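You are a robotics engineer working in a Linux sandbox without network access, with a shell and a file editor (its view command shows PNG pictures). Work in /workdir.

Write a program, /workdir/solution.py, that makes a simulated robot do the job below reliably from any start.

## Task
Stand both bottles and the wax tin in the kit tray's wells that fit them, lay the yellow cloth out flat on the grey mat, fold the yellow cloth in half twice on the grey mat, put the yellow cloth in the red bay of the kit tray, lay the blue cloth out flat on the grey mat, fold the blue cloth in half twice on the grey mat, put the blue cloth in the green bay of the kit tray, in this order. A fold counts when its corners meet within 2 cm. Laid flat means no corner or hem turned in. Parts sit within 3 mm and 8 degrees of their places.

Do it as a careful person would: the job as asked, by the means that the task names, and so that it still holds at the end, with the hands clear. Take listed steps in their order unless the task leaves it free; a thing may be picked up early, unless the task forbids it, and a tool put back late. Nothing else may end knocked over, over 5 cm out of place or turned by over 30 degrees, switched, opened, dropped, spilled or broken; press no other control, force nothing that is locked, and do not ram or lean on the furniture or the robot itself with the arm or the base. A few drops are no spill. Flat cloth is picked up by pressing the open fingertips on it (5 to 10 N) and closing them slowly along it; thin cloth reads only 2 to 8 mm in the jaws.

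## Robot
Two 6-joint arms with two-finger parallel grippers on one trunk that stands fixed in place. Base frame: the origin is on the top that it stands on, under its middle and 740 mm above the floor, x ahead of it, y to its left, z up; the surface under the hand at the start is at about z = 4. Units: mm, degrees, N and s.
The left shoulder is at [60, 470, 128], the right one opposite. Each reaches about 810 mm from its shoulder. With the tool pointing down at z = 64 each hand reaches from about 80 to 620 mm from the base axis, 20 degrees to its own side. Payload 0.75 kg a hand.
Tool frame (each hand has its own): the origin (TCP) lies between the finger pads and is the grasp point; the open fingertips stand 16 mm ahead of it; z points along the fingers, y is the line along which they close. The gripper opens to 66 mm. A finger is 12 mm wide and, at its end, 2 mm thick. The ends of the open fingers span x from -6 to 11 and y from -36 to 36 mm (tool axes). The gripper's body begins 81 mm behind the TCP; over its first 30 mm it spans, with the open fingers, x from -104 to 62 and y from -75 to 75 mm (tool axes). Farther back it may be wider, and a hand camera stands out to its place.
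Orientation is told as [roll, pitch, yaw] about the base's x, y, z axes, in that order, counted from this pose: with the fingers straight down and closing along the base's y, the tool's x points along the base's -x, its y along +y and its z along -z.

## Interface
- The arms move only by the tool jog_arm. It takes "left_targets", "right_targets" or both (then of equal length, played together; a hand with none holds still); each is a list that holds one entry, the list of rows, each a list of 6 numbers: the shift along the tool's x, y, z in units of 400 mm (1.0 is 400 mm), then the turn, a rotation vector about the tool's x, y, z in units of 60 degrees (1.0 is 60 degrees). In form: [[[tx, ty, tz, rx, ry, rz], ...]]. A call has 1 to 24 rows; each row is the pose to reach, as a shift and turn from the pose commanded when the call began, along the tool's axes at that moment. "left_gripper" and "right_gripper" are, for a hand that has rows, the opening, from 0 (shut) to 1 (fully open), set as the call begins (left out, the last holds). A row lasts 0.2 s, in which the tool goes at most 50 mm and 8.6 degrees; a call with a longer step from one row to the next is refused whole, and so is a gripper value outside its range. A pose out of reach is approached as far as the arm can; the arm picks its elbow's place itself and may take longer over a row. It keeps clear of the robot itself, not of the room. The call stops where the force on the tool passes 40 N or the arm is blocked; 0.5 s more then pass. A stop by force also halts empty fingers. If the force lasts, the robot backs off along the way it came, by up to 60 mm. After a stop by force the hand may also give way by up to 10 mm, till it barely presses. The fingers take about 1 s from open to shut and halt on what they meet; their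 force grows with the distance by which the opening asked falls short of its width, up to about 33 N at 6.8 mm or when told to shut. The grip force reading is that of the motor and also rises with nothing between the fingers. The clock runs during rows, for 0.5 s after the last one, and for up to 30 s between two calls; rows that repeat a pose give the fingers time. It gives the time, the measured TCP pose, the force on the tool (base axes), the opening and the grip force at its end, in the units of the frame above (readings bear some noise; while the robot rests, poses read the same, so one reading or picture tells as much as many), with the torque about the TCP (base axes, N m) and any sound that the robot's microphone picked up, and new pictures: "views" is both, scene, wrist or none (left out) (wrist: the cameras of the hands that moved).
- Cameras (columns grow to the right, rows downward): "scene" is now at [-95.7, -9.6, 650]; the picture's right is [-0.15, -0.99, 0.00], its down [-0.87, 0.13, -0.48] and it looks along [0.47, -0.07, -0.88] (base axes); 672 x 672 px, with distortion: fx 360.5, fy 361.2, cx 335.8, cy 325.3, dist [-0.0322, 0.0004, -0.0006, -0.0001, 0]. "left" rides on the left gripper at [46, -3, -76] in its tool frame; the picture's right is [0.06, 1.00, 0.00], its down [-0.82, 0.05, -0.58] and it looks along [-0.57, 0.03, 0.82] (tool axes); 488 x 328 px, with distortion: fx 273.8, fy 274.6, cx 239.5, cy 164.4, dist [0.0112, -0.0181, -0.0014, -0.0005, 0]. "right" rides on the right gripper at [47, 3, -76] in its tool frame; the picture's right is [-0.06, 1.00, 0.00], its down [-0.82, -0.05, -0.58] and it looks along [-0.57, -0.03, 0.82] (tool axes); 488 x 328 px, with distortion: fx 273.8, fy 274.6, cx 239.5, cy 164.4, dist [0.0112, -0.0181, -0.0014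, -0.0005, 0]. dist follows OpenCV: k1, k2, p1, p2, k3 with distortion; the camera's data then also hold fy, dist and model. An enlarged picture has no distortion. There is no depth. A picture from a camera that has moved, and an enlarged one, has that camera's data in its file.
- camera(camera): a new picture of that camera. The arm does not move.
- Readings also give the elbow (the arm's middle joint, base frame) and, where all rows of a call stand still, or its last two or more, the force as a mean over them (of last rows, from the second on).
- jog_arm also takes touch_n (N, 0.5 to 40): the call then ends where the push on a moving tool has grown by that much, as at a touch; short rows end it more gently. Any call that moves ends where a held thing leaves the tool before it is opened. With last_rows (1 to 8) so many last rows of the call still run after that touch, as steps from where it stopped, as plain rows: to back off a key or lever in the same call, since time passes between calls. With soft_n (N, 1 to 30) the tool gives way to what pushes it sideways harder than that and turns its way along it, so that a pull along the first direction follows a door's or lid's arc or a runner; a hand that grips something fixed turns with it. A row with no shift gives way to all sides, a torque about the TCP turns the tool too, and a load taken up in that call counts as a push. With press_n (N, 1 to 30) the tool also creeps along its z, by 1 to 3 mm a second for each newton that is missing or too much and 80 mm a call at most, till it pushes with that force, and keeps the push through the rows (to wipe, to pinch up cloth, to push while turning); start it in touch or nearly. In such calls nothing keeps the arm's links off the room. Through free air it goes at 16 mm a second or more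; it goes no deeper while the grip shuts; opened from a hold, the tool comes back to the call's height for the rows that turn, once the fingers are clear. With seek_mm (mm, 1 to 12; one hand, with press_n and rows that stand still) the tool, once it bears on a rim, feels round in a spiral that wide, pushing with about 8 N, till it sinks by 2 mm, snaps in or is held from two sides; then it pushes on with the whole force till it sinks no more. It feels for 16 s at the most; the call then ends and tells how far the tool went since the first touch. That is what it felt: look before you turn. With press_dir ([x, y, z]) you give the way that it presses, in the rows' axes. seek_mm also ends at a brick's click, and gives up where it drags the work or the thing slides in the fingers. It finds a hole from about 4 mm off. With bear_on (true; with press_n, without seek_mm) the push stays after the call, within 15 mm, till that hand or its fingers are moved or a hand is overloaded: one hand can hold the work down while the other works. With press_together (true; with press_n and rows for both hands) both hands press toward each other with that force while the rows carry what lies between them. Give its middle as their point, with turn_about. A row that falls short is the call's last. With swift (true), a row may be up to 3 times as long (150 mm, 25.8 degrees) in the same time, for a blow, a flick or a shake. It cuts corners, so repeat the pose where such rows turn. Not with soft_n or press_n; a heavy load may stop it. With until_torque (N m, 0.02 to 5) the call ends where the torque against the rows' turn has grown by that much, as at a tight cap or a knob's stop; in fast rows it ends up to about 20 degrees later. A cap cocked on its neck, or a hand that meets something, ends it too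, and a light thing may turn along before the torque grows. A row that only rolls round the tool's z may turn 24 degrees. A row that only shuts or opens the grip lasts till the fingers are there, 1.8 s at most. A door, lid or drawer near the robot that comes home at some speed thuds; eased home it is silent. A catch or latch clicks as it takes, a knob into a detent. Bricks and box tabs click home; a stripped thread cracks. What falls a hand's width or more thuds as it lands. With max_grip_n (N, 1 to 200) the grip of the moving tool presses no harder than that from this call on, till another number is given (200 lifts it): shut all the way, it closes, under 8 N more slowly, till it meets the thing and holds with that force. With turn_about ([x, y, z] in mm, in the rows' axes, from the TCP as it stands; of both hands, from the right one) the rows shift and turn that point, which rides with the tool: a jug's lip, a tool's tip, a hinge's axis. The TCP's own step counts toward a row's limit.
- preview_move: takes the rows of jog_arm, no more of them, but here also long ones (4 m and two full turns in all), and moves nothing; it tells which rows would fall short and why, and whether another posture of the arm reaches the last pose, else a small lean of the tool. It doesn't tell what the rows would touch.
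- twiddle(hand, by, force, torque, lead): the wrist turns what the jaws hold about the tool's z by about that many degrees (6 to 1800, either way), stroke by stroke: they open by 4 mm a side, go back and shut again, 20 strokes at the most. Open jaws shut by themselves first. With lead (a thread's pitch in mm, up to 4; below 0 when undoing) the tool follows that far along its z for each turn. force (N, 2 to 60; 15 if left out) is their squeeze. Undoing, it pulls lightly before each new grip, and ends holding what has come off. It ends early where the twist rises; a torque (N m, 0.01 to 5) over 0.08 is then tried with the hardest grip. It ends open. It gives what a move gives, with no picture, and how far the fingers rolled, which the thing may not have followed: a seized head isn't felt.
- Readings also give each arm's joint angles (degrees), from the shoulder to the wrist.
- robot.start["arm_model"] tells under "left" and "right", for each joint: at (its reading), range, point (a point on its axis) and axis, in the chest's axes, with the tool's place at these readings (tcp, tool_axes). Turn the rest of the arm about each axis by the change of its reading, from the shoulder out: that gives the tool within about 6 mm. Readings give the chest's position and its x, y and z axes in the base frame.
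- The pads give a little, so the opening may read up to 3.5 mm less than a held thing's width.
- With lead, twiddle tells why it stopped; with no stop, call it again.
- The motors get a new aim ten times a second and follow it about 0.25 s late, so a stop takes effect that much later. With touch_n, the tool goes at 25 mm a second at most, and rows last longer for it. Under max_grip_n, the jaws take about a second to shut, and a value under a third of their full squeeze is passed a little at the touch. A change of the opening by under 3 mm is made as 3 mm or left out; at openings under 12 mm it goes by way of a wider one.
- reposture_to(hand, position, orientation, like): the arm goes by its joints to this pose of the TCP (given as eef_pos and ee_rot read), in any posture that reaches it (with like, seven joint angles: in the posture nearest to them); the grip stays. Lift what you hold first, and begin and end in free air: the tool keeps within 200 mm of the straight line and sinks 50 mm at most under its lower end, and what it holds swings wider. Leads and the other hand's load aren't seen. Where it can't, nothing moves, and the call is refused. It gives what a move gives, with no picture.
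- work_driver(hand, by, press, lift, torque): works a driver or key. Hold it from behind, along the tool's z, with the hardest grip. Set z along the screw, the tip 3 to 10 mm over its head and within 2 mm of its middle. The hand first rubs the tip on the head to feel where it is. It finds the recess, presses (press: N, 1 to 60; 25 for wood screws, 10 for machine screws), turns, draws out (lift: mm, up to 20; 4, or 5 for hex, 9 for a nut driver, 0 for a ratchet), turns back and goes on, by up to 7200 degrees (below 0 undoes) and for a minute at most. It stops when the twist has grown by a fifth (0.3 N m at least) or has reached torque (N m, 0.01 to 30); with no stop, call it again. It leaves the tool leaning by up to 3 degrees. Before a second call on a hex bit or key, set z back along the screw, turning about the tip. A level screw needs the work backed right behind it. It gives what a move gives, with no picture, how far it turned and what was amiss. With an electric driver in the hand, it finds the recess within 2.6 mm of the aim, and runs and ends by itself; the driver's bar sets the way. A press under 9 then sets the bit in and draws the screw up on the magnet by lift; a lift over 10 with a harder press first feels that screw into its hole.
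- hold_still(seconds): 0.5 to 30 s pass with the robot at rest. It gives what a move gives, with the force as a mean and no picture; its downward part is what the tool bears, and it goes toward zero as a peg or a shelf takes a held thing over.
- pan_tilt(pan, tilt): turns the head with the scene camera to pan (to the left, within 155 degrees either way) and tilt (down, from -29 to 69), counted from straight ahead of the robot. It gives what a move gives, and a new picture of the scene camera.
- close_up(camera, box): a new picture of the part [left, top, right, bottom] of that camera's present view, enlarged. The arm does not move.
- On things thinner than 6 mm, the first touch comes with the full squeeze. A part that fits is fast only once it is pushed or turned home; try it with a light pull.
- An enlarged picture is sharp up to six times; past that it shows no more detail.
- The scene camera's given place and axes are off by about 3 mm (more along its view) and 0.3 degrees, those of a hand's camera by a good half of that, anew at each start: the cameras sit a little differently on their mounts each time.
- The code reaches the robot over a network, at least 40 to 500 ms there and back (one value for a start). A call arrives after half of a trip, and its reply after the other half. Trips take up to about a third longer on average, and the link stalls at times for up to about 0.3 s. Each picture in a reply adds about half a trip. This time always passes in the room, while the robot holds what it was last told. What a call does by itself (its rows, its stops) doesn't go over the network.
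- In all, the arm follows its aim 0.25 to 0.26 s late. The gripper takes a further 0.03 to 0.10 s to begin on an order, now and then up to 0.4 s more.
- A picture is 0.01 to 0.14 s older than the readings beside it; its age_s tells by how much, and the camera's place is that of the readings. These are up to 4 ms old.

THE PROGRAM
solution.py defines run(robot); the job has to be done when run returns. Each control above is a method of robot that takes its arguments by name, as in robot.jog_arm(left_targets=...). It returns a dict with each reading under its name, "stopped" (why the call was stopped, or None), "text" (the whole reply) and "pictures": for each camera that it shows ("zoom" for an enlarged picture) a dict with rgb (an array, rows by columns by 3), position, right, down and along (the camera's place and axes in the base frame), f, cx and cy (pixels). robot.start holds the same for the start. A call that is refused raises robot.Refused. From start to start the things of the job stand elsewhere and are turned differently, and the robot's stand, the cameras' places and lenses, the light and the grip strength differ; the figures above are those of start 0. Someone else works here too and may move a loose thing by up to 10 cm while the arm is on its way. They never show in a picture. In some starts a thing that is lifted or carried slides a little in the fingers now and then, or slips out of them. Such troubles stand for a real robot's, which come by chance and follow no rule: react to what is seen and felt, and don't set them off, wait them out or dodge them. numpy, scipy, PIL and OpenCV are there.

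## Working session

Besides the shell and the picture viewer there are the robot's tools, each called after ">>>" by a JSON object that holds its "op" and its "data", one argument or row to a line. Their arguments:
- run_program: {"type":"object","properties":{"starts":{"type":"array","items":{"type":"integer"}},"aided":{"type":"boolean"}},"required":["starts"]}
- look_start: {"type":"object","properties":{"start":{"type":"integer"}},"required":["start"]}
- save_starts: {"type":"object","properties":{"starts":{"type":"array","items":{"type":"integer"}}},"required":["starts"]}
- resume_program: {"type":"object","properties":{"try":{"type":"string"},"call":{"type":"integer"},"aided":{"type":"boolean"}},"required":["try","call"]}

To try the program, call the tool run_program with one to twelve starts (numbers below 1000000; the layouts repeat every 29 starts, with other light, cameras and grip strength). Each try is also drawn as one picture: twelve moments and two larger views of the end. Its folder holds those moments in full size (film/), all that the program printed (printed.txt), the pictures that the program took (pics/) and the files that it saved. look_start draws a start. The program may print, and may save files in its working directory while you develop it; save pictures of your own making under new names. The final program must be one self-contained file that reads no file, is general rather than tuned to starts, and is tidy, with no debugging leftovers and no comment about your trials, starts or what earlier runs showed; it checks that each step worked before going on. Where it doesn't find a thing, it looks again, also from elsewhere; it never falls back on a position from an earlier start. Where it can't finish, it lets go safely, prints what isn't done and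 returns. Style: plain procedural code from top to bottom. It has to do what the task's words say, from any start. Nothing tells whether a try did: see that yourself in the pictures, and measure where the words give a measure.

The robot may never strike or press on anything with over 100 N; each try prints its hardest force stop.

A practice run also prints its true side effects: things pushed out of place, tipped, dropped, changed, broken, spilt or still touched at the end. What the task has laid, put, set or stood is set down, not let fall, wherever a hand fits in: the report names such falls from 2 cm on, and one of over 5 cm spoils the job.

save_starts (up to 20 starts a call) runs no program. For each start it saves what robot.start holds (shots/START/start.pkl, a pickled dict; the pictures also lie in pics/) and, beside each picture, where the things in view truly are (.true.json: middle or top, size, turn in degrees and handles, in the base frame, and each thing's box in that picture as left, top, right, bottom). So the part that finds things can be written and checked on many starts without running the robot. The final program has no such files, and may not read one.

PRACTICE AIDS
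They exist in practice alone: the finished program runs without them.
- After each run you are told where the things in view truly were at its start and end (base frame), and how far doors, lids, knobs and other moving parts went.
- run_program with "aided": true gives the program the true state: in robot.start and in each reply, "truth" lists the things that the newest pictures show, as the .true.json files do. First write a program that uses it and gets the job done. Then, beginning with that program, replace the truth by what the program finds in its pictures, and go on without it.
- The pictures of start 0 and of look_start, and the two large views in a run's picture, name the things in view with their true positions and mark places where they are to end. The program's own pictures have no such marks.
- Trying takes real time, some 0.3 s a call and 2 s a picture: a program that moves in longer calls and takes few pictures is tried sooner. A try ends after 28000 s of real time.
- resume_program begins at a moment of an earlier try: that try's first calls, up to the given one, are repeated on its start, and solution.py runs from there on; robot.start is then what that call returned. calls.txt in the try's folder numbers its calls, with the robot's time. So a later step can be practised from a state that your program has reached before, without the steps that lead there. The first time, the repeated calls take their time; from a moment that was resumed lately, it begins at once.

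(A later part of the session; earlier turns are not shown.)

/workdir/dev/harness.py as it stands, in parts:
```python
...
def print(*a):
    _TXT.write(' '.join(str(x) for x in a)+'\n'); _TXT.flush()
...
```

```bash
cd /workdir; cat src/p2_sight.py; cat dev/s5.py; cat dev/s6.py; cat dev/tips.py; cat dev/sim.py; cat dev/build.sh
```

```text
# ---------------------------------------------------------------- cameras

def project(camera, points):
    offset = np.asarray(points, float) - camera["position"]
    depth = np.maximum(offset @ camera["along"], 1.0)
    x, y = offset @ camera["right"] / depth, offset @ camera["down"] / depth
    if "dist" in camera:
        k1, k2, p1, p2, k3 = camera["dist"]
        r = np.minimum(x * x + y * y, 2.5)
        swell = 1 + r * (k1 + r * (k2 + r * k3))
        x, y = (x * swell + 2 * p1 * x * y + p2 * (r + 2 * x * x),
                y * swell + 2 * p2 * x * y + p1 * (r + 2 * y * y))
    return np.stack([camera["cx"] + camera["f"] * x, camera["cy"] + camera.get("fy", camera["f"]) * y], -1)


def rays(camera, pixels):
    pixels = np.asarray(pixels, float)
    lens = np.array([[camera["f"], 0, camera["cx"]], [0, camera.get("fy", camera["f"]), camera["cy"]], [0, 0, 1]])
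    flat = cv2.undistortPoints(pixels.reshape(-1, 1, 2), lens, np.asarray(camera.get("dist", np.zeros(5)), float))
    flat = flat.reshape(pixels.shape)
    return flat[..., :1] * camera["right"] + flat[..., 1:] * camera["down"] + camera["along"]


def on_plane(camera, pixels, z):
    """The points at height z that the pixels show."""
    way = rays(camera, pixels)
    return camera["position"] + way * ((z - camera["position"][2]) / way[..., 2])[..., None]


def sample(image, pixels, method=cv2.INTER_LINEAR):
    pixels = np.clip(pixels, -1e4, 1e4).astype(np.float32)
    return cv2.remap(image, pixels[..., 0], pixels[..., 1], method)


def grid(low, high, z, step):
    """Points of a level rectangle: rows run along x, columns along y."""
    x, y = np.meshgrid(np.arange(low[0], high[0], step), np.arange(low[1], high[1], step), indexing="ij")
    return np.stack([x, y, np.full(x.shape, float(z))], -1)


def nudged(camera, by):
    """The camera shifted by by[:3] and turned by by[3:]."""
    turn = turn_by(by[3:6])
    return dict(camera, position=camera["position"] + by[:3], **{k: turn @ camera[k] for k in ("right", "down", "along")})


def aim_head(pan, tilt):
    state["reply"] = state["robot"].pan_tilt(pan=pan, tilt=tilt)
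    state["scene"] = nudged(state["reply"]["pictures"]["scene"], state["scene error"])


def scene_picture():
    return nudged(state["robot"].camera(camera="scene")["pictures"]["scene"], state["scene error"])


def scene_zoom(points, margin=12):
    """An enlarged scene picture that shows all these points."""
    pixels = project(state["scene"], points).reshape(-1, 2)
    size = min(max(np.ptp(pixels, axis=0).max() + 2 * margin, 112), 660)
    corner = np.clip((pixels.min(0) + pixels.max(0) - size) / 2, 0, 671 - size)
    box = [int(v) for v in np.r_[corner, corner + size]]
    return nudged(state["robot"].close_up(camera="scene", box=box)["pictures"]["zoom"], state["scene error"])


def hand_view(hand, picture):
    """A hand camera's picture, with the joint readings and the camera's nominal place in the tool."""
    place, axes = read_tool(hand)
    mount = dict(picture, position=axes.T @ (picture["position"] - place),
                 **{k: axes.T @ picture[k] for k in ("right", "down", "along")})
    return {"hand": hand, "joints": read_joints(hand), "mount": mount}


def view_camera(view, errors=None):
    """The true camera of a hand view."""
    errors = state["arm"][view["hand"]]["errors"] if errors is None else errors
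    place, axes = true_tool(view["hand"], view["joints"], errors)
    mount = nudged(view["mount"], errors[11:17])
    return dict(mount, position=place + axes @ mount["position"],
                **{k: axes @ mount[k] for k in ("right", "down", "along")})


def wrist_camera(hand):
    """The true camera of the hand's picture in the last reply."""
    return view_camera(hand_view(hand, state["reply"]["pictures"][hand]))


def finger_mask(view):
    """The pixels of a hand view that its open fingers may hide."""
    mount = view["mount"]
    mask = np.zeros(mount["rgb"].shape[:2], np.uint8)
    for side in (-1, 1):
        outline = [[11, 29, 21], [-10, 29, 21], [-24, 33, -40], [-40, 33, -62], [-30, 90, -70], [15, 75, -22]]
        cv2.fillPoly(mask, [project(mount, np.array(outline) * [1, side, 1]).astype(np.int32)], 1)
    return mask


# ---------------------------------------------------------------- colours

GREY, WOOD, RED, GREEN = 1, 2, 3, 4


def balanced(camera):
    """The picture without its colour cast, and its hue (degrees), saturation and value."""
    image = cv2.GaussianBlur(camera["rgb"].astype(np.float32), (0, 0), 0.6) + 1
    some = image[::4, ::4].reshape(-1, 3)
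    top = some.max(1)
    greys = some[(top - some.min(1) < 0.25 * top) & (top > 45) & (top < 245)]
    if len(greys) > 100:
        cast = np.median(greys / greys.mean(1, keepdims=True), 0) / [0.99, 0.99, 1.02]
        image = image / cast.astype(np.float32)
    return image, *cv2.split(cv2.cvtColor(image / 255, cv2.COLOR_RGB2HSV))


def materials(camera):
    image, hue, saturation, value = balanced(camera)
    labels = np.zeros(hue.shape, np.uint8)
    labels[saturation < 0.28] = GREY
    labels[(hue > 15) & (hue < 40) & (saturation > 0.3) & (value > 0.2)] = WOOD
    labels[((hue > 330) | (hue < 5)) & (saturation > 0.3) & (value > 0.15)] = RED
    labels[(hue > 110) & (hue < 175) & (saturation > 0.2) & (value > 0.15)] = GREEN
    return image, labels


def biggest(mask):
    count, labels, stats, _ = cv2.connectedComponentsWithStats(mask.astype(np.uint8))
    return labels == 1 + stats[1:, cv2.CC_STAT_AREA].argmax() if count > 1 else np.zeros(mask.shape, bool)


def opened(mask, size):
    disc = cv2.getStructuringElement(cv2.MORPH_ELLIPSE, (size, size))
    return cv2.morphologyEx(mask.astype(np.uint8), cv2.MORPH_OPEN, disc) > 0


# ---------------------------------------------------------------- the mat and the tray as landmarks

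MAT_SIZE, MAT_TOP = 330.0, 4.0
TRAY_SIZE, TRAY_TOP, TRAY_FLOOR = (360.0, 256.0), 23.0, 5.0
BAY_SIZE = (171.0, 177.0)
BAYS = {RED: (-88.5, 33.5), GREEN: (88.5, 33.5)}
EDGE_CONTRAST = {GREY: (0.33, 0.33, 0.33), WOOD: (1, 0, -1), RED: (0, 1, -0.6), GREEN: (1, -0.8, 0)}


def box_edges(middle, size, top, foot, material, hollow=False):
    """Points round a box or a recess. Each is x, y, the way out of the solid, top, foot and material."""
    corners = np.array([[1, 1], [-1, 1], [-1, -1], [1, -1], [1, 1]]) * np.array(size) / 2 + middle
    points = []
    for a, b in zip(corners[:-1], corners[1:]):
        along, margin = unit(b - a), 18 if hollow else 8
        out = np.array([along[1], -along[0]]) * (-1 if hollow else 1)
        for p in np.linspace(a + margin * along, b - margin * along, int(distance(a, b) / 9)):
            points.append([*p, *out, top, foot, material])
    return np.array(points)


MAT_EDGES = box_edges((0, 0), (MAT_SIZE, MAT_SIZE), MAT_TOP, MAT_TOP - 1, GREY)
TRAY_EDGES = np.vstack([box_edges((0, 0), TRAY_SIZE, TRAY_TOP, 0, WOOD)]
                       + [box_edges(BAYS[felt], BAY_SIZE, TRAY_TOP, TRAY_FLOOR, felt, True) for felt in BAYS])


def placed(points, spot):
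    """Points given in the frame of a thing that lies at spot (x, y, turn)."""
    return np.asarray(points, float) @ turn_z(spot[2])[:2, :2].T + spot[:2]


def landmarks(mat, tray):
    return np.vstack([np.c_[placed(edges[:, :2], spot), placed(edges[:, 2:4], [0, 0, spot[2]]), edges[:, 4:]]
                      for edges, spot in ((MAT_EDGES, mat), (TRAY_EDGES, tray))])


def outline_points(edges, camera):
    """Where the colour changes at each edge point: at the foot if the wall faces the camera, else at the top."""
    facing = ((camera["position"][:2] - edges[:, :2]) * edges[:, 2:4]).sum(1) > 0
    return np.c_[edges[:, :2], np.where(facing, edges[:, 5], edges[:, 4])]


def find_edges(camera, image, labels, edges, width, hidden=None):
    """Look for each edge point within width pixels. Returns those found, their pixels and their normals."""
    points = outline_points(edges, camera)
    out = np.c_[edges[:, 2:4], np.zeros(len(edges))]
    pixels = project(camera, points)
    along = project(camera, points + np.cross(out, [0, 0, 1])) - pixels
    normals = np.c_[along[:, 1], -along[:, 0]] / (np.linalg.norm(along, axis=1)[:, None] + 1e-9)
    normals *= np.sign((normals * (project(camera, points + out) - pixels)).sum(1))[:, None]
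    steps = np.arange(-width - 3, width + 3.01, 0.5)
    probes = pixels[:, None] + steps[None, :, None] * normals[:, None]
    visible = np.ones(labels.shape, np.uint8) if hidden is None else 1 - hidden
    seen = sample(cv2.erode(visible, np.ones((3, 3)), borderValue=0), probes, cv2.INTER_NEAREST) > 0
    colours, kinds = sample(image, probes), sample(labels, probes, cv2.INTER_NEAREST)
    material = edges[:, 6].astype(int)[:, None]
    level = (colours * np.array([EDGE_CONTRAST[m] for m in material[:, 0]])[:, None]).sum(2)
    drop = level[:, 5:-7] - level[:, 7:-5]
    inner, outer = kinds[:, 1:-11], kinds[:, 11:-1]
    fits = np.select([material == GREY, material == WOOD],
                     [(inner == GREY) & (outer == GREY) & (level[:, 1:-11] > 1.3 * level[:, 11:-1]),
                      (inner == WOOD) & (outer <= GREY)], (inner == WOOD) & (outer == material))
    score = np.where(fits & seen[:, :-12] & seen[:, 12:], drop, 0)
    row, best = np.arange(len(edges)), score.argmax(1).clip(1, score.shape[1] - 2)
    before, peak, after = drop[row, best - 1], drop[row, best], drop[row, best + 1]
    offset = steps[6:-6][best] + 0.25 * (before - after) / np.minimum(before - 2 * peak + after, -1e-6)
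    sight = points - camera["position"]
    found = ((score[row, best] > 4) & (peak >= before) & (peak >= after)
             & (sight @ camera["along"] > 0.55 * np.linalg.norm(sight, axis=1)))
    return found, (pixels + normals * offset[:, None])[found], normals[found]


def fit_landmarks(pictures, model, guess, spread, widths):
    """Fit the numbers that model turns into (cameras, edges) so that the edges match the pictures.

    pictures holds (image, labels, hidden) for each camera, spread how far each number may be from its guess.
    Returns the numbers and the count of edge points that agree with them.
    """
    numbers, spread = np.r_[guess, 0.0], np.r_[spread, 0.3]
    for width in widths:
        cameras, edges = model(numbers)
        matches = [find_edges(camera, image, labels, edges, width, hidden)
                   for camera, (image, labels, hidden) in zip(cameras, pictures)]
        scale = max(0.4, width / 8)

        def misfit(x):
            cameras, edges = model(x)
            miss = np.concatenate([((project(camera, outline_points(edges[found], camera)) - pixels) * normals).sum(1)
                                   for camera, (found, pixels, normals) in zip(cameras, matches)]) + x[-1]
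            return np.r_[np.sign(miss) * np.sqrt(np.log1p((miss / scale) ** 2)) / 3, (x - np.r_[guess, 0]) / spread]

        fit = least_squares(misfit, numbers, x_scale=spread, max_nfev=12)
        numbers = fit.x
    return numbers[:-1], int((np.abs(fit.fun[:-len(numbers)]) < 0.4).sum())


def rough_landmarks(camera):
    """Places of the mat and the tray from their colours alone, or None."""
    image, labels = materials(camera)
    points = grid((40, -700), (720, 450), MAT_TOP, 2.0)
    pixels = project(camera, points)
    kinds, light = sample(labels, pixels, cv2.INTER_NEAREST), sample(image, pixels).mean(2)
    bays = [points[biggest(opened(kinds == felt, 5))][:, :2] for felt in (RED, GREEN)]
    table = np.median(light[kinds == GREY])
    bright = biggest(opened((kinds == GREY) & (light > 1.45 * table), 15))
    if min(len(bays[0]), len(bays[1])) < 2500 or bright.sum() < 12000:
        return None
    middle, _, turn = cv2.minAreaRect(points[bright][:, :2].astype(np.float32))
    red, green = bays[0].mean(0), bays[1].mean(0)
    tray_turn = heading(green - red)
    tray = placed([0, -BAYS[RED][1]], np.r_[(red + green) / 2, tray_turn])
    return np.r_[middle, wrap(turn, 90)], np.r_[tray, tray_turn]


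def square_of(spot, size, z):
    corners = placed(np.array([[1, 1], [-1, 1], [-1, -1], [1, -1]]) * np.array(size) / 2, spot)
    return np.c_[corners, np.full(4, z)]


def survey():
    """Aim the head, find the mat and the tray, and level the scene camera on them."""
    state["scene error"] = np.zeros(6)
    for head in ((-8, 50), (-20, 56), (5, 45)):
        aim_head(*head)
        rough = rough_landmarks(state["scene"])
        if rough is None:
            continue
        cameras = [scene_zoom(square_of(rough[0], (MAT_SIZE, MAT_SIZE), 0)), scene_zoom(square_of(rough[1], TRAY_SIZE, 0))]
        numbers, agreeing = fit_landmarks(
            [(*materials(camera), None) for camera in cameras],
            lambda x: ([nudged(camera, x[:6]) for camera in cameras], landmarks(x[6:9], x[9:12])),
            np.r_[np.zeros(6), rough[0], rough[1]], [2, 2, 4, 0.3, 0.3, 0.2, 30, 30, 10, 30, 30, 10], (40, 16, 6, 3))
        if agreeing > 200:
            state["scene error"], state["mat"], state["tray"] = numbers[:6], numbers[6:9], numbers[9:12]
            state["scene"], state["head"] = nudged(state["scene"], numbers[:6]), head
            return
    raise GiveUp("the mat and the kit tray were not found")


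def locate_tray():
    """The tray is loose: see where it lies now."""
    guess = state["tray"]
    for _ in range(2):
        camera = scene_zoom(square_of(guess, TRAY_SIZE, 0))
        numbers, agreeing = fit_landmarks(
            [(*materials(camera), None)], lambda x: ([camera], landmarks(state["mat"], x)[len(MAT_EDGES):]),
            guess, [30, 30, 10], (30, 12, 6, 3))
        if agreeing > 90:
            state["tray"] = numbers
            return
        rough = rough_landmarks(scene_picture())
        guess = guess if rough is None else rough[1]


# ---------------------------------------------------------------- calibration of the hands

ERROR_SPREAD = np.r_[1.0, 1.0, 1.5, 4.0, 3.0, 3.0, 7.0, 7.0, 3.0, 0.2, 0.2, 2.0, 2.0, 2.0, 0.2, 0.2, 0.2]


def gazing(hand, target, yaw, slant, far, roll=0.0):
    """A pose whose camera faces yaw and sees target from far away, slant degrees from straight down."""
    lean = (slant - 35) * toward(yaw) + roll * toward(yaw + 90)
    p = pose((0, 0), 0, yaw, lean)
    mount = state["mount"][hand]
    axes = axes_of(p)
    look = unit(mount["along"] - 0.15 * mount["down"])
    p[:3] = np.asarray(target, float) - far * axes @ look - axes @ mount["position"]
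    return facing(hand, p)


def calibration_poses(hand):
    """Views of the mat and the tray from all sides that the hand can reach."""
    mat, tray = np.r_[state["mat"][:2], 0], np.r_[state["tray"][:2], 0]
    if hand == "left":
        wishes = [(mat, 40, 10, 400), (mat + [60, 40, 0], 0, 35, 380), (mat, -50, 30, 420),
                  (mat + [0, -130, 0], -90, 45, 370), (mat + [-90, -60, 0], -130, 20, 340), (mat + [-40, 40, 0], -175, 8, 380)]
    else:
        wishes = [(tray + [0, -40, 0], -50, 15, 300), (tray + [70, -30, 0], 0, 35, 270), (tray + [-50, -30, 0], 60, 20, 280),
                  (mat + [60, -100, 0], 45, 40, 360), (mat + [-40, -80, 0], 100, 25, 370), (tray + [-20, 40, 0], 160, 10, 330)]
    poses = []
    for target, yaw, slant, far in wishes:
        options = [gazing(hand, target, yaw, slant + more, far - less, roll)
                   for less in (0, 40, 80) for more in (0, 10, -10, 20)
                   for roll in (0, 12 * np.sin(np.radians(outward(hand, target) - yaw)),
                                28 * np.sin(np.radians(outward(hand, target) - yaw)))]
        poses += [p for p in options if p[2] > 165 and reachable(hand, p, 20)][:1]
    return poses


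def calibrate_hand(hand):
    """Find how the hand truly lies against its readings, from what its camera sees of the mat and the tray."""
    edges, views = landmarks(state["mat"], state["tray"]), []
    for attempt in range(2):
        for p in calibration_poses(hand):
            travel({hand: shifted(p, [0, 0, 10 * attempt])}, {hand: FULL_GAP})
            stay([hand], 1, views="wrist")
            views.append(hand_view(hand, state["reply"]["pictures"][hand]))
        errors, agreeing = fit_landmarks(
            [(*materials(view["mount"]), finger_mask(view)) for view in views],
            lambda x: ([view_camera(view, x) for view in views], edges), np.zeros(17), ERROR_SPREAD, (40, 20, 8, 4, 3))
        if agreeing > 60 * len(views):
            state["arm"][hand]["errors"] = errors
            resync(hand)
            park(hand)
            return
    raise GiveUp(f"the {hand} hand could not be calibrated")
import re,sys,glob,numpy as np
run=sys.argv[1]
for d in sorted(glob.glob(f'runs/{run}_start*'),key=lambda s:int(s.split('start')[1])):
    out=[]; ph=''; seen=0
    for l in open(d+'/log.txt'):
        l=l.strip()
        if l.startswith('OFF'): out.append('items '+l.split()[-1])
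        if l.startswith('CASE'):
            o=dict(x.split('=') for x in l.split()[3:]); out.append('\n   '+l.split()[2][0]+' '+' '.join(k[:2]+v for k,v in list(o.items())[:int(sys.argv[2]) if len(sys.argv)>2 else 1])); ph=''; seen=0
        elif l.startswith('SEEN'): seen+=1
        elif l in('FOLD1','FOLD2','STOW'): ph=l
        elif l.startswith('OWN'):
            t=l.split()[1]; c3=np.array(eval(re.search(r'\[\[.*\]\]',l).group(0))); c=c3[:,:2]; far=round(np.linalg.norm(c[:,None]-c,axis=2).max()); f3=round(np.linalg.norm(c3[:,None]-c3,axis=2).max())
            if t=='flat': out.append('n%d '%seen+re.search(r't=\d+',l).group(0))
            elif t=='one': out.append('one%d,%d'%(np.linalg.norm(c[0]-c[3]),np.linalg.norm(c[1]-c[2])))
            else: out.append(f'{t}{far}/{f3}')
        elif l.startswith('NEAT'): out[-1]+='' if l.split()[2]=='True' else 'REJ'
        elif l.startswith('TAMP'): out.append(l[-1:]+':')
        elif l.startswith('PINCH') and ph in('FOLD2','STOW'): out.append('g'+re.search(r"'r', ([\d.]+)",l).group(1))
        elif l.startswith('SETBACK') and 'not even' not in l and 'neatly' not in l: out.append('!'+l[8:28].replace(' ','_'))
        elif 'STOP' in l: out.append('STOP')
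    print(d.split('start')[1],' '.join(out))
import re,sys,glob,numpy as np
run=sys.argv[1]; rows=[]; want=sys.argv[2]
f=lambda c:' '.join('%3d,%3d,%2d'%tuple(p) for p in c); order=[1,2,3,0]
for d in sorted(glob.glob(f'runs/{run}_start*'),key=lambda s:int(s.split('start')[1])):
    n=0; k={'one':-1,'two':-1,'bay':-1}
    for l in open(d+'/log.txt'):
        l=l.strip()
        if l.startswith('CASE'):
            o=dict(x.split('=') for x in l.split()[3:]); n+=1; head=' '.join(k_[:2]+o[k_] for k_ in want.split(','))+' '+d.split('start')[1]+l.split()[2][0]; row=None
        elif l.startswith('PINCH') and row: row.append('g'+re.search(r"'r', ([\d.]+)",l).group(1))
        elif l.startswith('OWN'):
            t=l.split()[1]; c=np.array(eval(re.search(r'\[\[.*\]\]',l).group(0)))
            if t in k: k[t]+=1
            if t=='one':
                ref=c[order[0]]*[1,1,0]; e=c-ref; e[[0,3],1]-=253; row=[head,'#%d'%k[t],f(e[order][1:])]; rows.append(row)
            if t=='two': row.append('#%d '%k[t]+f((c-ref)[order]))
            if t=='bay': row.append('#%d '%k[t]+f(((c-c[order[0]]*[1,1,0])*[-1,-1,1])[order][1:]))
for r in sorted(rows): print('|'.join(r))
import sys; sys.path.insert(0,'/workdir/dev')
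from load import *
exec(src())
def cam_of(d):
    st=pickle.loads(d['state']); return nudged(pic(d),st['scene error']),st
def true_of(L,i,name):
    for d in L[i::-1]:
        for t in d.get('truth') or []:
            if t['name']==name: return t
def draw(cam,sh,t,shift,z=3):
    im=cam['rgb'].copy()
    px=lambda p:tuple(int(v) for v in project(cam,np.r_[p[:2],z if len(p)<3 else p[2]]))
    if t:
        for k,c in enumerate(t['own_corners']): cv2.circle(im,px(np.array(c)+shift),5,(255,0,255),-1)
    if sh:
        for tp in sh['tips']:
            cv2.line(im,px(tp['place']),px(tp['place']-12*tp['inward']),(255,0,0),2); q=px(tp['place']-22*tp['inward'])
            cv2.putText(im,'%d'%(100*tp['clean']),(q[0]-12,q[1]+8),0,0.8,(0,0,0),4);cv2.putText(im,'%d'%(100*tp['clean']),(q[0]-12,q[1]+8),0,0.8,(255,255,255),2)
    return im
if __name__=='__main__':
    ims=[]
    for n in (9,10):
      for r in runs(n):
        L=log(r)
        zs=[i for i,d in enumerate(L) if 'zoom' in d['pictures']][2:]
        for i in zs[:1]+zs[-1:]:
            cam,st=cam_of(L[i]); shift=np.r_[st['mat'][:2]-true_of(L,i,'grey mat')['top'][:2],0]
            col=max(('yellow','blue'),key=lambda c:cloth_mask(cam,c).sum())
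            sh=cloth_shape(cam,col,3); ims.append(label(draw(cam,sh,true_of(L,i,col+' cloth'),shift),f'{r[-8:]} {i} {sh["area"]:.0f}'))
    show(ims[:15],5,scale=0.5)
    print(np.array(L[0]['arm_model']['left']['range']))
# dry run of planning functions on a logged state
import sys; sys.path.insert(0,'/workdir/dev')
from load import *
exec(src()); OPTION={'fade':0,'short':10,'shift':7}
L=log(runs(20)[0]); i=[i for i,d in enumerate(L) if 'do_cloth' in d['stack']][0]
state.update(pickle.loads(L[i-1]['state'])); state['reply']=[d for d in L[:i] if d['what']=='jog_arm'][-1]
import time
BOT=[((110,-89),19,116),((0,-89),14.5,91),((-110,-89),30,42)]
class R:
    rows=0
    def jog_arm(s,**kw):
        r=dict(state['reply'],stopped=None,text='')
        for h in HANDS:
            if h+'_targets' in kw:
                rows=np.array([[0]*6]+kw[h+'_targets'][0]); st=np.linalg.norm(np.diff(rows[:,:3],axis=0),axis=1).max()*400
                rot=Rotation.from_rotvec(rows[:,3:]*60,degrees=True); tu=np.degrees((rot[:-1].inv()*rot[1:]).magnitude()).max()
                assert st<50 and tu<8.6,(st,tu)
                p,a=state['command'][h]; r[h+'_eef_pos']=p+a@rows[-1,:3]*400; r[h+'_ee_rot']=Rotation.from_matrix(a@rot[-1].as_matrix()@FINGERS_DOWN).as_euler('xyz',degrees=True); r[h+'_finger_gap']=2.1; r[h+'_gripper_force']=30; r[h+'_joint angles']=np.insert(inverse(h,r[h+'_eef_pos'],a@rot[-1].as_matrix())[0],2,0)
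                n=len(rows)-1
        old=state['reply']; state['reply']=r; P={h:where(h) for h in HANDS}; state['reply']=old; s.rows+=n
        s.worst=min(s.worst,clearance(P)); s.at=[f.name for f in __import__('traceback').extract_stack()][-5:-1] if s.worst==clearance(P) else getattr(s,'at',0); s.bad+=[(h,P[h].round(),joints_for(h,P[h])[0][3:].round(),round(joints_for(h,P[h])[1])) for h in HANDS if not reachable(h,P[h],0)]
        pts=HAND_POINTS@axes_of(P['right']).T+P['right'][:3]
        for w,rad,top in BOT:
            q=placed(w,state['tray']); s.bot=min(s.bot,np.hypot(np.maximum(np.linalg.norm(pts[:,:2]-q,axis=1)-rad,0),np.maximum(pts[:,2]-top,0)).min())
        return r
state['robot']=R(); held_state=lambda:0
def square(mid,turn=0,half=(126.5,126.5)):
    c=placed(np.array([[-1,1],[-1,-1],[1,-1],[1,1]])*half,np.r_[mid,turn]); o=np.vstack([np.linspace(a,b,int(distance(a,b)),endpoint=False) for a,b in zip(c,np.roll(c,-1,0))])
    return squared_up({'outline':o,'middle':np.array(mid,float),'area':253.**2})
def attempt(name,f):
    r=state['robot']; r.worst=r.bot=999; r.bad=[]; r.rows=0; t=time.time()
    try: f()
    except Setback as e: _p('SETBACK',e)
    park(*HANDS); _p(name,'clear %.0f bottles %.0f'%(r.worst,r.bot),'rows',r.rows,'cpu %.1f'%(time.time()-t),r.bad[:2],r.at if r.worst<12 else '')
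_p=print; print=lambda *a:0; scene_zoom=lambda *a:0
if __name__=='__main__':
  for mat in ((395,-10),(345,-60),(395,-60),(345,-10),(295,-10)):
    state['mat']=np.r_[mat,0.]; state['tray']=np.r_[np.add(mat,[10,-320]),0.]
    for h in HANDS: resync(h)
    m=lay_middle(); _p(state['mat'])
    x=max(state['mat'][0]-148,215)+63; y=max(state['mat'][1]-20,-70)
    if len(sys.argv)<2: attempt('fold1',lambda:fold_flat(square(m,5)))
    for fade in (0,1):
      OPTION['fade']=fade
      attempt('fold2',lambda:fold_again(square([x,y],2,(63,126)),0))
    if len(sys.argv)>1: continue
    pk=square([x,y-63],2,(63,63))
    for felt in (RED,GREEN):
      attempt('stow',lambda:stow(pk,felt,0))
      attempt('back',lambda:take_off_tray(square(placed(BAYS[felt],state['tray']),0,(63,63))))
    attempt('shake',lambda:shake_out(corner_tips(pk)[2:3]))
    attempt('shake',lambda:shake_out(corner_tips(square([x,y],2,(63,126)))[2:3]))
    for k in range(4): attempt('iron',lambda:iron(corner_tips(square(m,3))[k],'left' if k in(0,3) else 'right',60))
#!/bin/bash
# build.sh [dev files]  -> solution.py with harness
cd /workdir
cat src/p*.py "$@" dev/harness.py > solution.py
python3 -m py_compile solution.py && rm -rf __pycache__; date
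python3 dev/check.py x
```

```bash
cd /workdir; python3 dev/s5.py 033; python3 dev/s6.py 033 fade
```

```text
36 items t=154 
   y fa1 n9 t=596 !out_of_reach 
   y fa0 n5 t=787 !out_of_reach 
   y fa1 n6 t=1035 one7,3 g2.1 two16/22 g3.6 bay14/15 1: tamped19/19 
   b fa0 !time
37 items t=175 
   y fa0 n5 t=353 one3,0 g2.2 two196/196REJ 
   y fa1 n8 t=821 one7,2 g4.3 two18/26 g9.4 !the_layers_were_not_ two32/35 
   y fa0 n9 t=1393 one4,12 g4.3 two21/25 g2.9 bay36/39 1: tamped38/40 
   b fa1 !time
38 items t=185 
   y fa1 n3 t=295 one6,7 g1.8 !the_layers_were_not_ one4,8REJ 
   y fa0 n5 t=557 one0,2 g2.0 two10/10 g2.9 bay21/25REJ 
   y fa1 n6 t=949 one9,4 g2.2 two24/29 g7.9 !the_layers_were_not_ two25/31 
   y fa0 !time
39 items t=196 
   y fa0 n4 t=363 one4,14 g2.2 two26/27 g2.9 bay37/37REJ 
   y fa1 n5 t=783 one7,14 g2.6 two7/16 g3.5 bay11/26REJ 
   y fa0 !time
40 items t=153 
   y fa0 n5 t=338 one11,8 g2.9 two18/24 g3.6 bay32/34 
   y fa1 n6 t=698 one5,5 g2.1 two11/12 g2.6 bay16/20 1: tamped14/17 
   b fa0 n5 t=1040 one22,8 g2.6 two25/26 g3.4 bay25/25REJ 
   b fa1 !time
58 items t=172 
   y fa1 STOP !stopped_in_row_3_(ri n5 t=339 one14,6 g2.7 two17/28 g6.3 bay14/19 0: tamped17/17 
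   b fa0 n5 t=696 one5,4 g2.1 two8/14 g8.7 !the_layers_were_not_ two15/18 g3.0 bay16/19 
   b fa1 n6 t=1100 one4,4 g1.8 !the_layers_were_not_ one50,4REJ 
   b fa0 n5 t=1340 one14,4 g2.1 two9/13 g6.6 bay25/27REJ 
   b fa1 !time
59 items t=170 
   y fa0 n7 t=407 one1,2 g1.9 two75/75 g2.6 bay71/72REJ 
   y fa1 STOP n7 t=821 one3,7 g2.6 two19/25 g8.3 !the_layers_were_not_ two32/32 
   y fa0 n6 t=1220 one5,14 g1.9 two175/176REJ 
   y fa1 !time
60 items t=163 
   y fa1 n6 t=372 one2,2 g4.9 two35/36 
   y fa0 n10 t=885 one3,2 g1.7 !the_layers_were_not_ one5,4 g2.0 two7/10 g7.5 !the_layers_were_not_ two24/30 
   y fa1 n6 t=1254 STOP !stopped_in_row_5_(ri 
   y fa0 n4 t=1398 one7,12 g2.1 two27/28 g4.0 bay28/31REJ 
   y fa1 !time
61 items t=175 
   y fa0 n10 t=559 one5,2 g4.6 two16/18REJ 
   y fa1 n9 t=1067 one15,8 g2.3 two25/25 g2.6 bay37/37REJ 
   y fa0 !time
62 items t=176 items t=212 items t=270 
   y fa1 n5 t=482 one4,8 g2.2 two38/39REJ 
   y fa0 n15 t=1360 one9,6 g7.3 !the_layers_were_not_ one12,6 g2.1 two16/21 g2.9 bay11/20 1: tamped11/17 
   b fa1 !time
63 items t=152 
   y fa0 n5 t=313 one7,6 g3.2 two9/18 g2.9 bay21/33REJ 
   y fa1 n11 t=908 !out_of_reach 
   y fa0 !the_cloth_was_not_ca !time
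64 items t=155 
   y fa1 STOP !stopped_in_row_4_(ri n9 t=529 one25,8 g2.1 two30/31REJ 
   y fa0 STOP !stopped_in_row_4_(ri n17 t=1287 one4,15 g8.9 !the_layers_were_not_ one14,15REJ 
   y fa1 STOP !time
fa0 37y|#0|  0,  0,13   0,  0, 8   2,  3, 8|g2.2|#0   0,  0, 5 -13,-16, 9 -23,-13,21 -31,179, 6
fa0 37y|#2|  9, -8,25  16,-15, 8  14,-11, 8|g4.3|#3   1, -2, 5   4,-21,16  10,-20,18   4,-23,19|g2.9|#0  19,-22,14  29,-21,21  26,-24,20
fa0 38y|#2|  1, -2,22   4, -1,13   4, -1,12|g2.0|#0   3,  0, 5  -1, -9, 7   8, -4, 7   1, -6,10|g2.9|#0  -8,-19,16   8,-15,14   6,-16,24
fa0 39y|#0| -3, 14,16  -3,  9, 5  -4,  5, 5|g2.2|#0  -1,  2, 5  -1, 10, 9  -9,-15,13 -12, -7,16|g2.9|#0   4,  6, 6  11,-30, 6   9,-18,20
fa0 40b|#2| -5,  7, 6  -4,  8,15 -17,-10, 6|g2.6|#2   0,  1, 5  -6,  3, 6 -16,-16, 9 -24, -7,10|g3.4|#2   5, -4, 6  10,-23, 9   2,-16,17
fa0 40y|#0|  2, -8, 7  -2,-11, 8  -4,  0, 8|g2.9|#0   1, -1, 5  -4,-14, 5  -8,-13,13 -11,-14,21|g3.6|#0  18, -3, 7  15, -9, 9  27,-18,16
fa0 58b|#1| -2,  4,12  -2, -2,14  -2,  3, 5|g2.1|#1   0,  0, 5  -2,  0,10  -1,  2,10  -8,  0,17|g8.7|#2 -35,  9,27 -30,  3,36 -35, -4,34 -38, -6,37|g3.0|#1   1, -9,18  -1,-13,17  -5,-15,22
fa0 58b|#4|  3,  3,22   1,-13,11   7,  0,13|g2.1|#3   3, -2, 5   3, -5, 9   7,  2,16   4, -6,17|g6.6|#2   7, -1, 7  22,  6,13  25, -4,14
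fa0 59y|#0| -1,  2,18   1,  1,11   0,  1, 5|g1.9|#0   0,  0, 7  -1, -2, 7 -10,-11, 8 -48, 54, 9|g2.6|#0   7,-11,24   4,-25,25 -38, 32,13
fa0 59y|#2| 11,-10,25  13,-16,10  16,-12,11|g1.9|#3   0, -4, 8  -4,-23,20  -1,-22,17 -12,152, 9
fa0 60y|#1| -2,  2,20  -5,  1,15  -2,  0, 5|g1.7
fa0 60y|#2| -2,  4,22  -6,  0, 5 -11,  0, 5|g2.0|#1   0, -2, 5  -4, -8,12   0, -6,14  -4, -7,13|g7.5|#2 -14, -4, 5 -35,-14,17 -33,-13,23 -35,-15,23
fa0 60y|#3| -1,-12,16   1,-14,13   2, -7, 5|g2.1|#3   2,  2, 7  -8,-23, 4  -5,-21, 5 -12,-14,25|g4.0|#0  14,-24, 7  17,-20, 6  10,-25,31
fa0 61y|#0| -1, -2, 9  -7, -2, 7  -5,  3, 6|g4.6|#0  -4,  3, 5  -6,  0, 5  -1,-12, 6   1,-12,14
fa0 62y|#1| -3, -6, 9   4, -8, 9   2,  1, 5|g7.3
fa0 62y|#2| -3, -6,10  -5,-11,10   2, -1, 5|g2.1|#1   2, -1, 5  -5,-15,10  -1,-11,16  -1, -1,25|g2.9|#0  -5, -9,10   6, -6,18   3, -1,26
fa0 63y|#0|  0,  6,10  -7, -5,16  -1,  0, 5|g3.2|#0   0,  0, 5  -8, -5,10  -6, -3, 9  -7,  1,22|g2.9|#0 -13,-17,21 -10,-15,21 -13,-14,33
fa0 64y|#1| 12, -9, 5  15,-16, 7  14,-12, 8|g8.9
fa0 64y|#2| 12, -9, 5  -1,-28, 6   9,-17, 7
fa1 36y|#0|  3, -2,10  -1, -7,15  -2,  0, 5|g2.1|#0   2,  1, 5   1, -2, 6  12,  9, 9   3,  8,26|g3.6|#0  -1, -9,13   2,  0, 6  10,  0,16
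fa1 37y|#1|  1, -2, 5   2, -5,11  -3,  0, 5|g4.3|#1   0,  0, 5  -2,-11, 5  -6,-17,10 -15, -5,26|g9.4|#2 -17, -7,10 -18,-14,16 -36,-19,22 -44,  5,28
fa1 38y|#0| -1,  7,12   1,  8, 5   0,  2, 5|g1.8
fa1 38y|#1|  0,  8,12  -7,  5, 6  -9,  1, 5
fa1 38y|#3|  2,  4, 9  12,  3,10  17, -5, 5|g2.2|#1  -3,  4, 5   6, 15, 5  -6, -6,21  -2,  9,23|g7.9|#2 -19,  4, 5 -19,  5,11 -35,-14,24 -29,  7,29
fa1 39y|#1|-10, 10,19  -5, -7,16  -5,-14, 6|g2.6|#1   0,  0, 5  -6, -2, 8  -4, -1, 7  -6,  4,19|g3.5|#1  -2, -1,16  -3, -7,16  -9, -6,30
fa1 40y|#1|  3, -5, 8  -5, -5,10  -2,  0, 8|g2.1|#1   0, -1, 8   2, -5,10  10,  3,10   2, -4,16|g2.6|#1   0, -6,11   0,  5,14   3,-11,26
fa1 58b|#2|  1,  4, 6   2, -2, 7   3,  2, 5|g1.8
fa1 58b|#3|  1,  4, 6 -37,-51,42 -19, -4, 5
fa1 58y|#0|  2, -6, 5   1,-12,16   2,  2, 5|g2.7|#0   1,  1, 5   2, -5, 5  11,  4, 7   9, 10,28|g6.3|#0   3, -3, 6   2,  6, 6  14,  3,19
fa1 59y|#1| -6,  5,12 -14, -2, 6 -11, -4, 8|g2.6|#1   0, -1, 5  -6, -4, 8 -11, -2,18 -19,  1,21|g8.3|#2 -14,  0,19 -22, -5,19 -40, -4,23 -46, -4,23
fa1 60y|#0|  2, -2, 7   1, -3, 9  -1, -4, 5|g4.9|#0  -1, -1, 5   1, -3, 5 -11,-35,10 -14,-18,27
fa1 61y|#1| -7,  5,23  -2,  2,10 -14, -8,10|g2.3|#1  -3,  4, 5  -2,  8, 9  -3,-17, 8 -11, -1, 8|g2.6|#0  20, 31, 6  30,  1,23  34, 12,13
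fa1 62y|#0| -5,  7,10  -4,  3, 8  -8,  4, 5|g2.2|#0  -3,  6, 5 -12, 17, 6  -2,-20,10  -7, -7,27
fa1 64y|#0|  1, -8, 6 -17,-21,26  -2, -1,10|g2.1|#0   1, -2, 6  -1, -8, 6 -17, 15, 8  11,  3,13
```

```bash
cd /workdir; python3 dev/gs.py 028 029 030 032 033; cat > dev/g2.py <<'E'
import sys; sys.path.insert(0,'/workdir/dev')
from tips import *
D=pickle.load(open('/tmp/gs.pkl','rb'))
def far(c,n=2): return np.linalg.norm(c[:,None,:n]-c[:,:n],axis=2).max()
prev={}
for o in D:
    if o['kind']!='scene' or not o['Z']: continue
    sh=o['shape']; k=sh['corners'][o['j']]
    if o['tag']=='two': prev[o['id']]=o
    if o['tag']!=sys.argv[1] or far(o['c'])>50: continue
    s=-1 if o['tag']=='bay' else 1
    c=(o['c'][:,:2]-k)*s
    sides=np.roll(sh['sides'],-o['j']).round(); 
    ex=''
    if o['tag']=='two': ex='one-corner %s'%((o['one']['corners'][2]-k).round())
    else: ex='two %s'%np.roll(prev[o['id']]['shape']['sides'],-2).round()
    print('%-9s %2d'%(o['id'],far(o['c'])),' '.join('%3d,%3d'%tuple(p) for p in c),'| sides',sides,'miss',np.roll(sh['missing'],-o['j']).round(),'rag %d'%sh['ragged'],ex)
E
python3 dev/g2.py bay; python3 dev/g2.py two
```

```text
Counter({('two', 'scene', False, 1): 52, ('two', 'scene', True, 2): 41, ('bay', 'scene', True, 0): 30, ('bay', 'scene', False, 1): 26, ('bay', 'scene', False, 2): 20, ('two', 'wrist', True, 2): 20, ('bay', 'wrist', True, 0): 5, ('bay', 'scene', False, 0): 1})
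32.15.1   25  -2, 16   2, 20  -6, -3  -6,  2 | sides [132. 136. 129. 125.] miss [11. 10.  4.  4.] rag 2 two [129. 136. 125. 136.]
32.15.3   21   6, 17  10,  9   1, 11   3, -3 | sides [124. 138. 131. 115.] miss [3. 8. 3. 7.] rag 3 two [126. 134. 129. 131.]
32.16.2   29   4, 10   6, 19 -13, -2 -16,  2 | sides [113. 126. 135. 126.] miss [5. 2. 3. 8.] rag 13 two [126. 131. 129. 139.]
32.17.1   40   5, 22   0, 15 -12, -5 -27,  0 | sides [127. 138. 130. 126.] miss [12.  8.  6.  7.] rag 8 two [127. 130. 127. 135.]
32.19.1   21   3, 13   2,  0   0,  5  -2, 21 | sides [124. 130. 131. 117.] miss [0. 2. 3. 0.] rag 3 two [128. 131. 129. 132.]
32.20.2   22   0, 16  -3,  0  -9,  0 -16,  0 | sides [126. 127. 132. 129.] miss [ 7.  6.  4. 10.] rag 3 two [123. 128. 133. 146.]
32.21.1   18  10, 10  10, 11   3, -4  -1, -2 | sides [123. 129. 130. 112.] miss [1. 5. 2. 3.] rag 6 two [120. 134. 126. 128.]
32.23.1   22   0, 22   0,  9  -3,  0 -13, 10 | sides [130. 131. 133. 120.] miss [5. 7. 2. 1.] rag 3 two [125. 131. 130. 133.]
33.36.3   14  -4, 10  -5,  1  -2, 10   5, 10 | sides [119. 125. 135. 124.] miss [6. 1. 3. 5.] rag 1 two [126. 133. 129. 140.]
33.36.3   18 -16,  6 -16, -1 -16,  9   0,  6 | sides [121. 123. 138. 140.] miss [ 5.  2.  5. 13.] rag 1 two [126. 133. 129. 140.]
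33.37.3   35 -23, 21  -4,  0   5,  0   2, -2 | sides [124. 127. 133. 122.] miss [2. 3. 4. 4.] rag 6 two [125. 134. 128. 128.]
33.37.3   38 -30, 24  -9,  0   0,  1  -2, -1 | sides [125. 122. 131. 128.] miss [5. 1. 3. 5.] rag 4 two [125. 134. 128. 128.]
33.38.2   20  -1, 14  -9, -4   6,  0   4, -1 | sides [118. 133. 132. 111.] miss [1. 4. 3. 3.] rag 3 two [132. 129. 124. 135.]
33.39.1   36 -13, 26  -9, 32  -2, -3  -4,  8 | sides [ 96. 126. 143. 125.] miss [0. 2. 9. 4.] rag 4 two [130. 134. 126. 126.]
33.39.2   10  13, 11  11, 10  10,  4   4,  5 | sides [124. 134. 133. 109.] miss [3. 4. 6. 4.] rag 3 two [129. 133. 129. 131.]
33.40.1   32 -19, 10  -1,  7  -4,  1   7, -7 | sides [117. 130. 140. 120.] miss [ 7.  5.  2. 12.] rag 4 two [125. 131. 128. 127.]
33.40.2   16   0, 10   0,  4   0, 15   3,  0 | sides [120. 130. 131. 120.] miss [3. 4. 1. 3.] rag 4 two [126. 131. 131. 140.]
33.40.2   13  -6,  6  -8,  2  -5, 13  -1,  0 | sides [122. 127. 131. 128.] miss [4. 2. 2. 3.] rag 2 two [126. 131. 131. 140.]
33.40.3   25  -7, 16  -2, 12   2, -6  -5,  0 | sides [121. 149. 142. 105.] miss [4. 5. 2. 5.] rag 8 two [127. 131. 124. 132.]
33.58.1   14  -4,  2  -1,  0  -2,  8   9,  5 | sides [122. 126. 135. 121.] miss [0. 2. 3. 5.] rag 1 two [128. 134. 129. 140.]
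33.58.1   17 -12,  3 -11,  0 -11, 17  -1,  8 | sides [125. 123. 134. 135.] miss [10.  1.  3.  5.] rag 2 two [128. 134. 129. 140.]
33.58.2   15   2, 13   3,  4   1,  0  -2, -1 | sides [123. 133. 136. 119.] miss [3. 7. 3. 5.] rag 4 two [117. 139. 131. 125.]
33.58.4   25 -20,  2 -13,  1   1,  8   4, -1 | sides [ 94. 126. 141. 130.] miss [0. 2. 8. 7.] rag 4 two [127. 132. 128. 134.]
33.60.4   27 -10, 25   3,  1   6,  5   0,  0 | sides [106. 125. 139. 117.] miss [2. 4. 7. 7.] rag 2 two [123. 132. 128. 130.]
33.61.2   36 -34, -1 -14, 29  -4,  0   0, 10 | sides [121. 128. 142. 121.] miss [11.  4.  5.  8.] rag 7 two [127. 137. 133. 132.]
33.62.2   11   1, 12  -3,  3   7,  6   4, 11 | sides [118. 125. 131. 120.] miss [5. 3. 3. 1.] rag 5 two [130. 133. 126. 131.]
33.62.2   11  -3, 13  -9,  4   1,  4   0,  9 | sides [122. 122. 130. 128.] miss [5. 2. 3. 2.] rag 4 two [130. 133. 126. 131.]
33.63.1   21  14, 13   1, -3   4, -1   1,  0 | sides [110. 126. 134. 114.] miss [2. 4. 4. 8.] rag 6 two [127. 134. 129. 129.]
32.13.1   48  -1, 23  -5, 40 -33,  0 -32, 36 | sides [146. 129. 118. 142.] miss [25.  1.  6.  3.] rag 18 one-corner [ 1. 20.]
32.15.1   25   2, 13   2, 18 -16,  1 -21, 12 | sides [129. 136. 125. 136.] miss [9. 1. 5. 8.] rag 3 one-corner [ 6. 14.]
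32.15.3   18   0,  5   0,  0 -11, 14 -11,  0 | sides [126. 134. 129. 131.] miss [1. 2. 3. 6.] rag 2 one-corner [ 9. -0.]
32.16.2   20   1,  3  -1, 10 -17, -2 -16,  3 | sides [126. 131. 129. 139.] miss [6. 3. 4. 9.] rag 2 one-corner [4. 5.]
32.17.1   27  -1, 13  -2, 18 -19, -1 -25,  3 | sides [127. 130. 127. 135.] miss [13.  1.  3.  4.] rag 5 one-corner [3. 5.]
32.19.1   14   2,  5   0,  0 -11,  4  -7,  9 | sides [128. 131. 129. 132.] miss [1. 2. 3. 6.] rag 1 one-corner [7. 6.]
32.20.2   25   2,  6  -5,  0 -20,  0 -22,  1 | sides [123. 128. 133. 146.] miss [ 1.  2.  5. 15.] rag 2 one-corner [5. 2.]
32.21.1   16   0,  6   0,  8 -12, -1 -14,  4 | sides [120. 134. 126. 128.] miss [4. 1. 7. 1.] rag 3 one-corner [7. 2.]
32.23.1   29   3, 14  -2,  8 -14, -1 -25, 15 | sides [125. 131. 130. 133.] miss [9. 1. 6. 5.] rag 3 one-corner [10.  9.]
33.36.3   15 -11,  3 -12,  0  -1, 11 -10, 10 | sides [126. 133. 129. 140.] miss [6. 1. 6. 4.] rag 2 one-corner [-4. -4.]
33.37.2   18   2, 14   0,  3  -3, -2 -12,  9 | sides [125. 132. 128. 127.] miss [2. 1. 5. 2.] rag 1 one-corner [8. 9.]
33.37.2   32   2, 14   1,  7 -16,  2 -24, 26 | sides [129. 129. 130. 135.] miss [ 5.  3.  5. 10.] rag 3 one-corner [25. 16.]
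33.37.3   21  -8, 22  -5,  3   0,  4  -5,  1 | sides [125. 134. 128. 128.] miss [1. 1. 6. 3.] rag 3 one-corner [5. 7.]
33.38.2   10  -3,  9  -7,  0   1,  5  -5,  3 | sides [132. 129. 124. 135.] miss [5. 4. 8. 2.] rag 2 one-corner [-0.  6.]
33.38.3   24  -4, 10   4, 21  -7,  0  -3, 15 | sides [127. 128. 132. 121.] miss [ 1.  2.  4. 10.] rag 3 one-corner [5. 5.]
33.38.3   24   5, 20   5, 21 -10,  2  -4, 23 | sides [128. 137. 130. 120.] miss [1. 4. 5. 5.] rag 2 one-corner [31. 15.]
33.39.1   26   4, 13   4, 21  -3, -3  -6,  4 | sides [130. 134. 126. 126.] miss [0. 0. 7. 5.] rag 2 one-corner [ 7. 13.]
33.39.2    7   0,  3  -5,  1  -3,  2  -5,  7 | sides [129. 133. 129. 131.] miss [5. 2. 2. 1.] rag 1 one-corner [-1.  3.]
33.40.1   17   4, 14   0,  1  -4,  2  -7,  1 | sides [125. 131. 128. 127.] miss [0. 2. 6. 2.] rag 1 one-corner [8. 6.]
33.40.2   11 -11,  3  -9,  0  -1,  7  -9,  0 | sides [126. 131. 131. 140.] miss [6. 1. 5. 7.] rag 3 one-corner [-8. -3.]
33.40.3   25   7, 14   1, 16  -8, -2 -16,  6 | sides [127. 131. 124. 132.] miss [9. 2. 2. 3.] rag 3 one-corner [ 7. 14.]
33.58.1   16 -13,  5 -12,  0  -3,  8  -5, 14 | sides [128. 134. 129. 140.] miss [8. 2. 6. 5.] rag 1 one-corner [-4. -4.]
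33.58.2    8   1, -1   0, -1   0,  0  -6, -1 | sides [123. 137. 128. 130.] miss [0. 5. 4. 6.] rag 1 one-corner [3. 0.]
33.58.2   15 -16, 16 -11, 10 -16,  3 -19,  1 | sides [117. 139. 131. 125.] miss [1. 6. 5. 6.] rag 1 one-corner [20. 10.]
33.58.4    8  -7,  2  -7,  0  -3,  6  -6, -1 | sides [127. 132. 128. 134.] miss [1. 2. 6. 5.] rag 2 one-corner [1. 3.]
33.59.2   19   3,  2  -2,  0  -7,  1 -15,  4 | sides [120. 133. 122. 126.] miss [1. 3. 6. 3.] rag 5 one-corner [7. 4.]
33.59.2   32   3,  9  -4,  4 -22,  5 -28,  5 | sides [115. 135. 124. 127.] miss [4. 3. 8. 2.] rag 2 one-corner [21. 11.]
33.60.1   35   1, 26   3, 24  -8, -7 -11,  9 | sides [132. 135. 136. 126.] miss [3. 1. 5. 7.] rag 4 one-corner [ 9. 22.]
33.60.2    7  -2,  5  -6,  0  -2,  1  -6,  0 | sides [126. 134. 127. 131.] miss [0. 1. 4. 0.] rag 1 one-corner [6. 5.]
33.60.2   23   9, 12 -11,  2  -9,  3 -11,  1 | sides [124. 131. 129. 125.] miss [0. 2. 3. 5.] rag 2 one-corner [31. 14.]
33.60.4   26   0, 22  -9, -2  -6,  0 -13,  6 | sides [123. 132. 128. 130.] miss [3. 1. 8. 5.] rag 2 one-corner [ 5. 14.]
33.61.1   15  -6, 13  -8, 10  -3, -1  -1, -1 | sides [127. 136. 138. 137.] miss [ 2.  1.  5. 15.] rag 13 one-corner [0. 8.]
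33.61.2   25  -2, 16  -1, 20  -2, -4 -10, 11 | sides [127. 137. 133. 132.] miss [ 2.  1.  3. 13.] rag 3 one-corner [ 6. 11.]
33.62.1   38  -8, 22 -17, 33  -7, -3 -12,  9 | sides [136. 133. 134. 137.] miss [ 4.  1.  6. 19.] rag 18 one-corner [-1. 14.]
33.62.2   15  -1, 13  -8,  0  -4,  3  -4, 13 | sides [130. 133. 126. 131.] miss [2. 2. 6. 4.] rag 1 one-corner [ 3. 10.]
33.63.1    9   3,  5  -4,  0  -2,  2  -3,  6 | sides [127. 134. 129. 129.] miss [2. 1. 6. 2.] rag 2 one-corner [5. 4.]
33.64.1   30 -16,  4 -18, -1 -34, 21  -6,  9 | sides [135. 130. 125. 145.] miss [9. 4. 4. 4.] rag 3 one-corner [-6. -3.]
```

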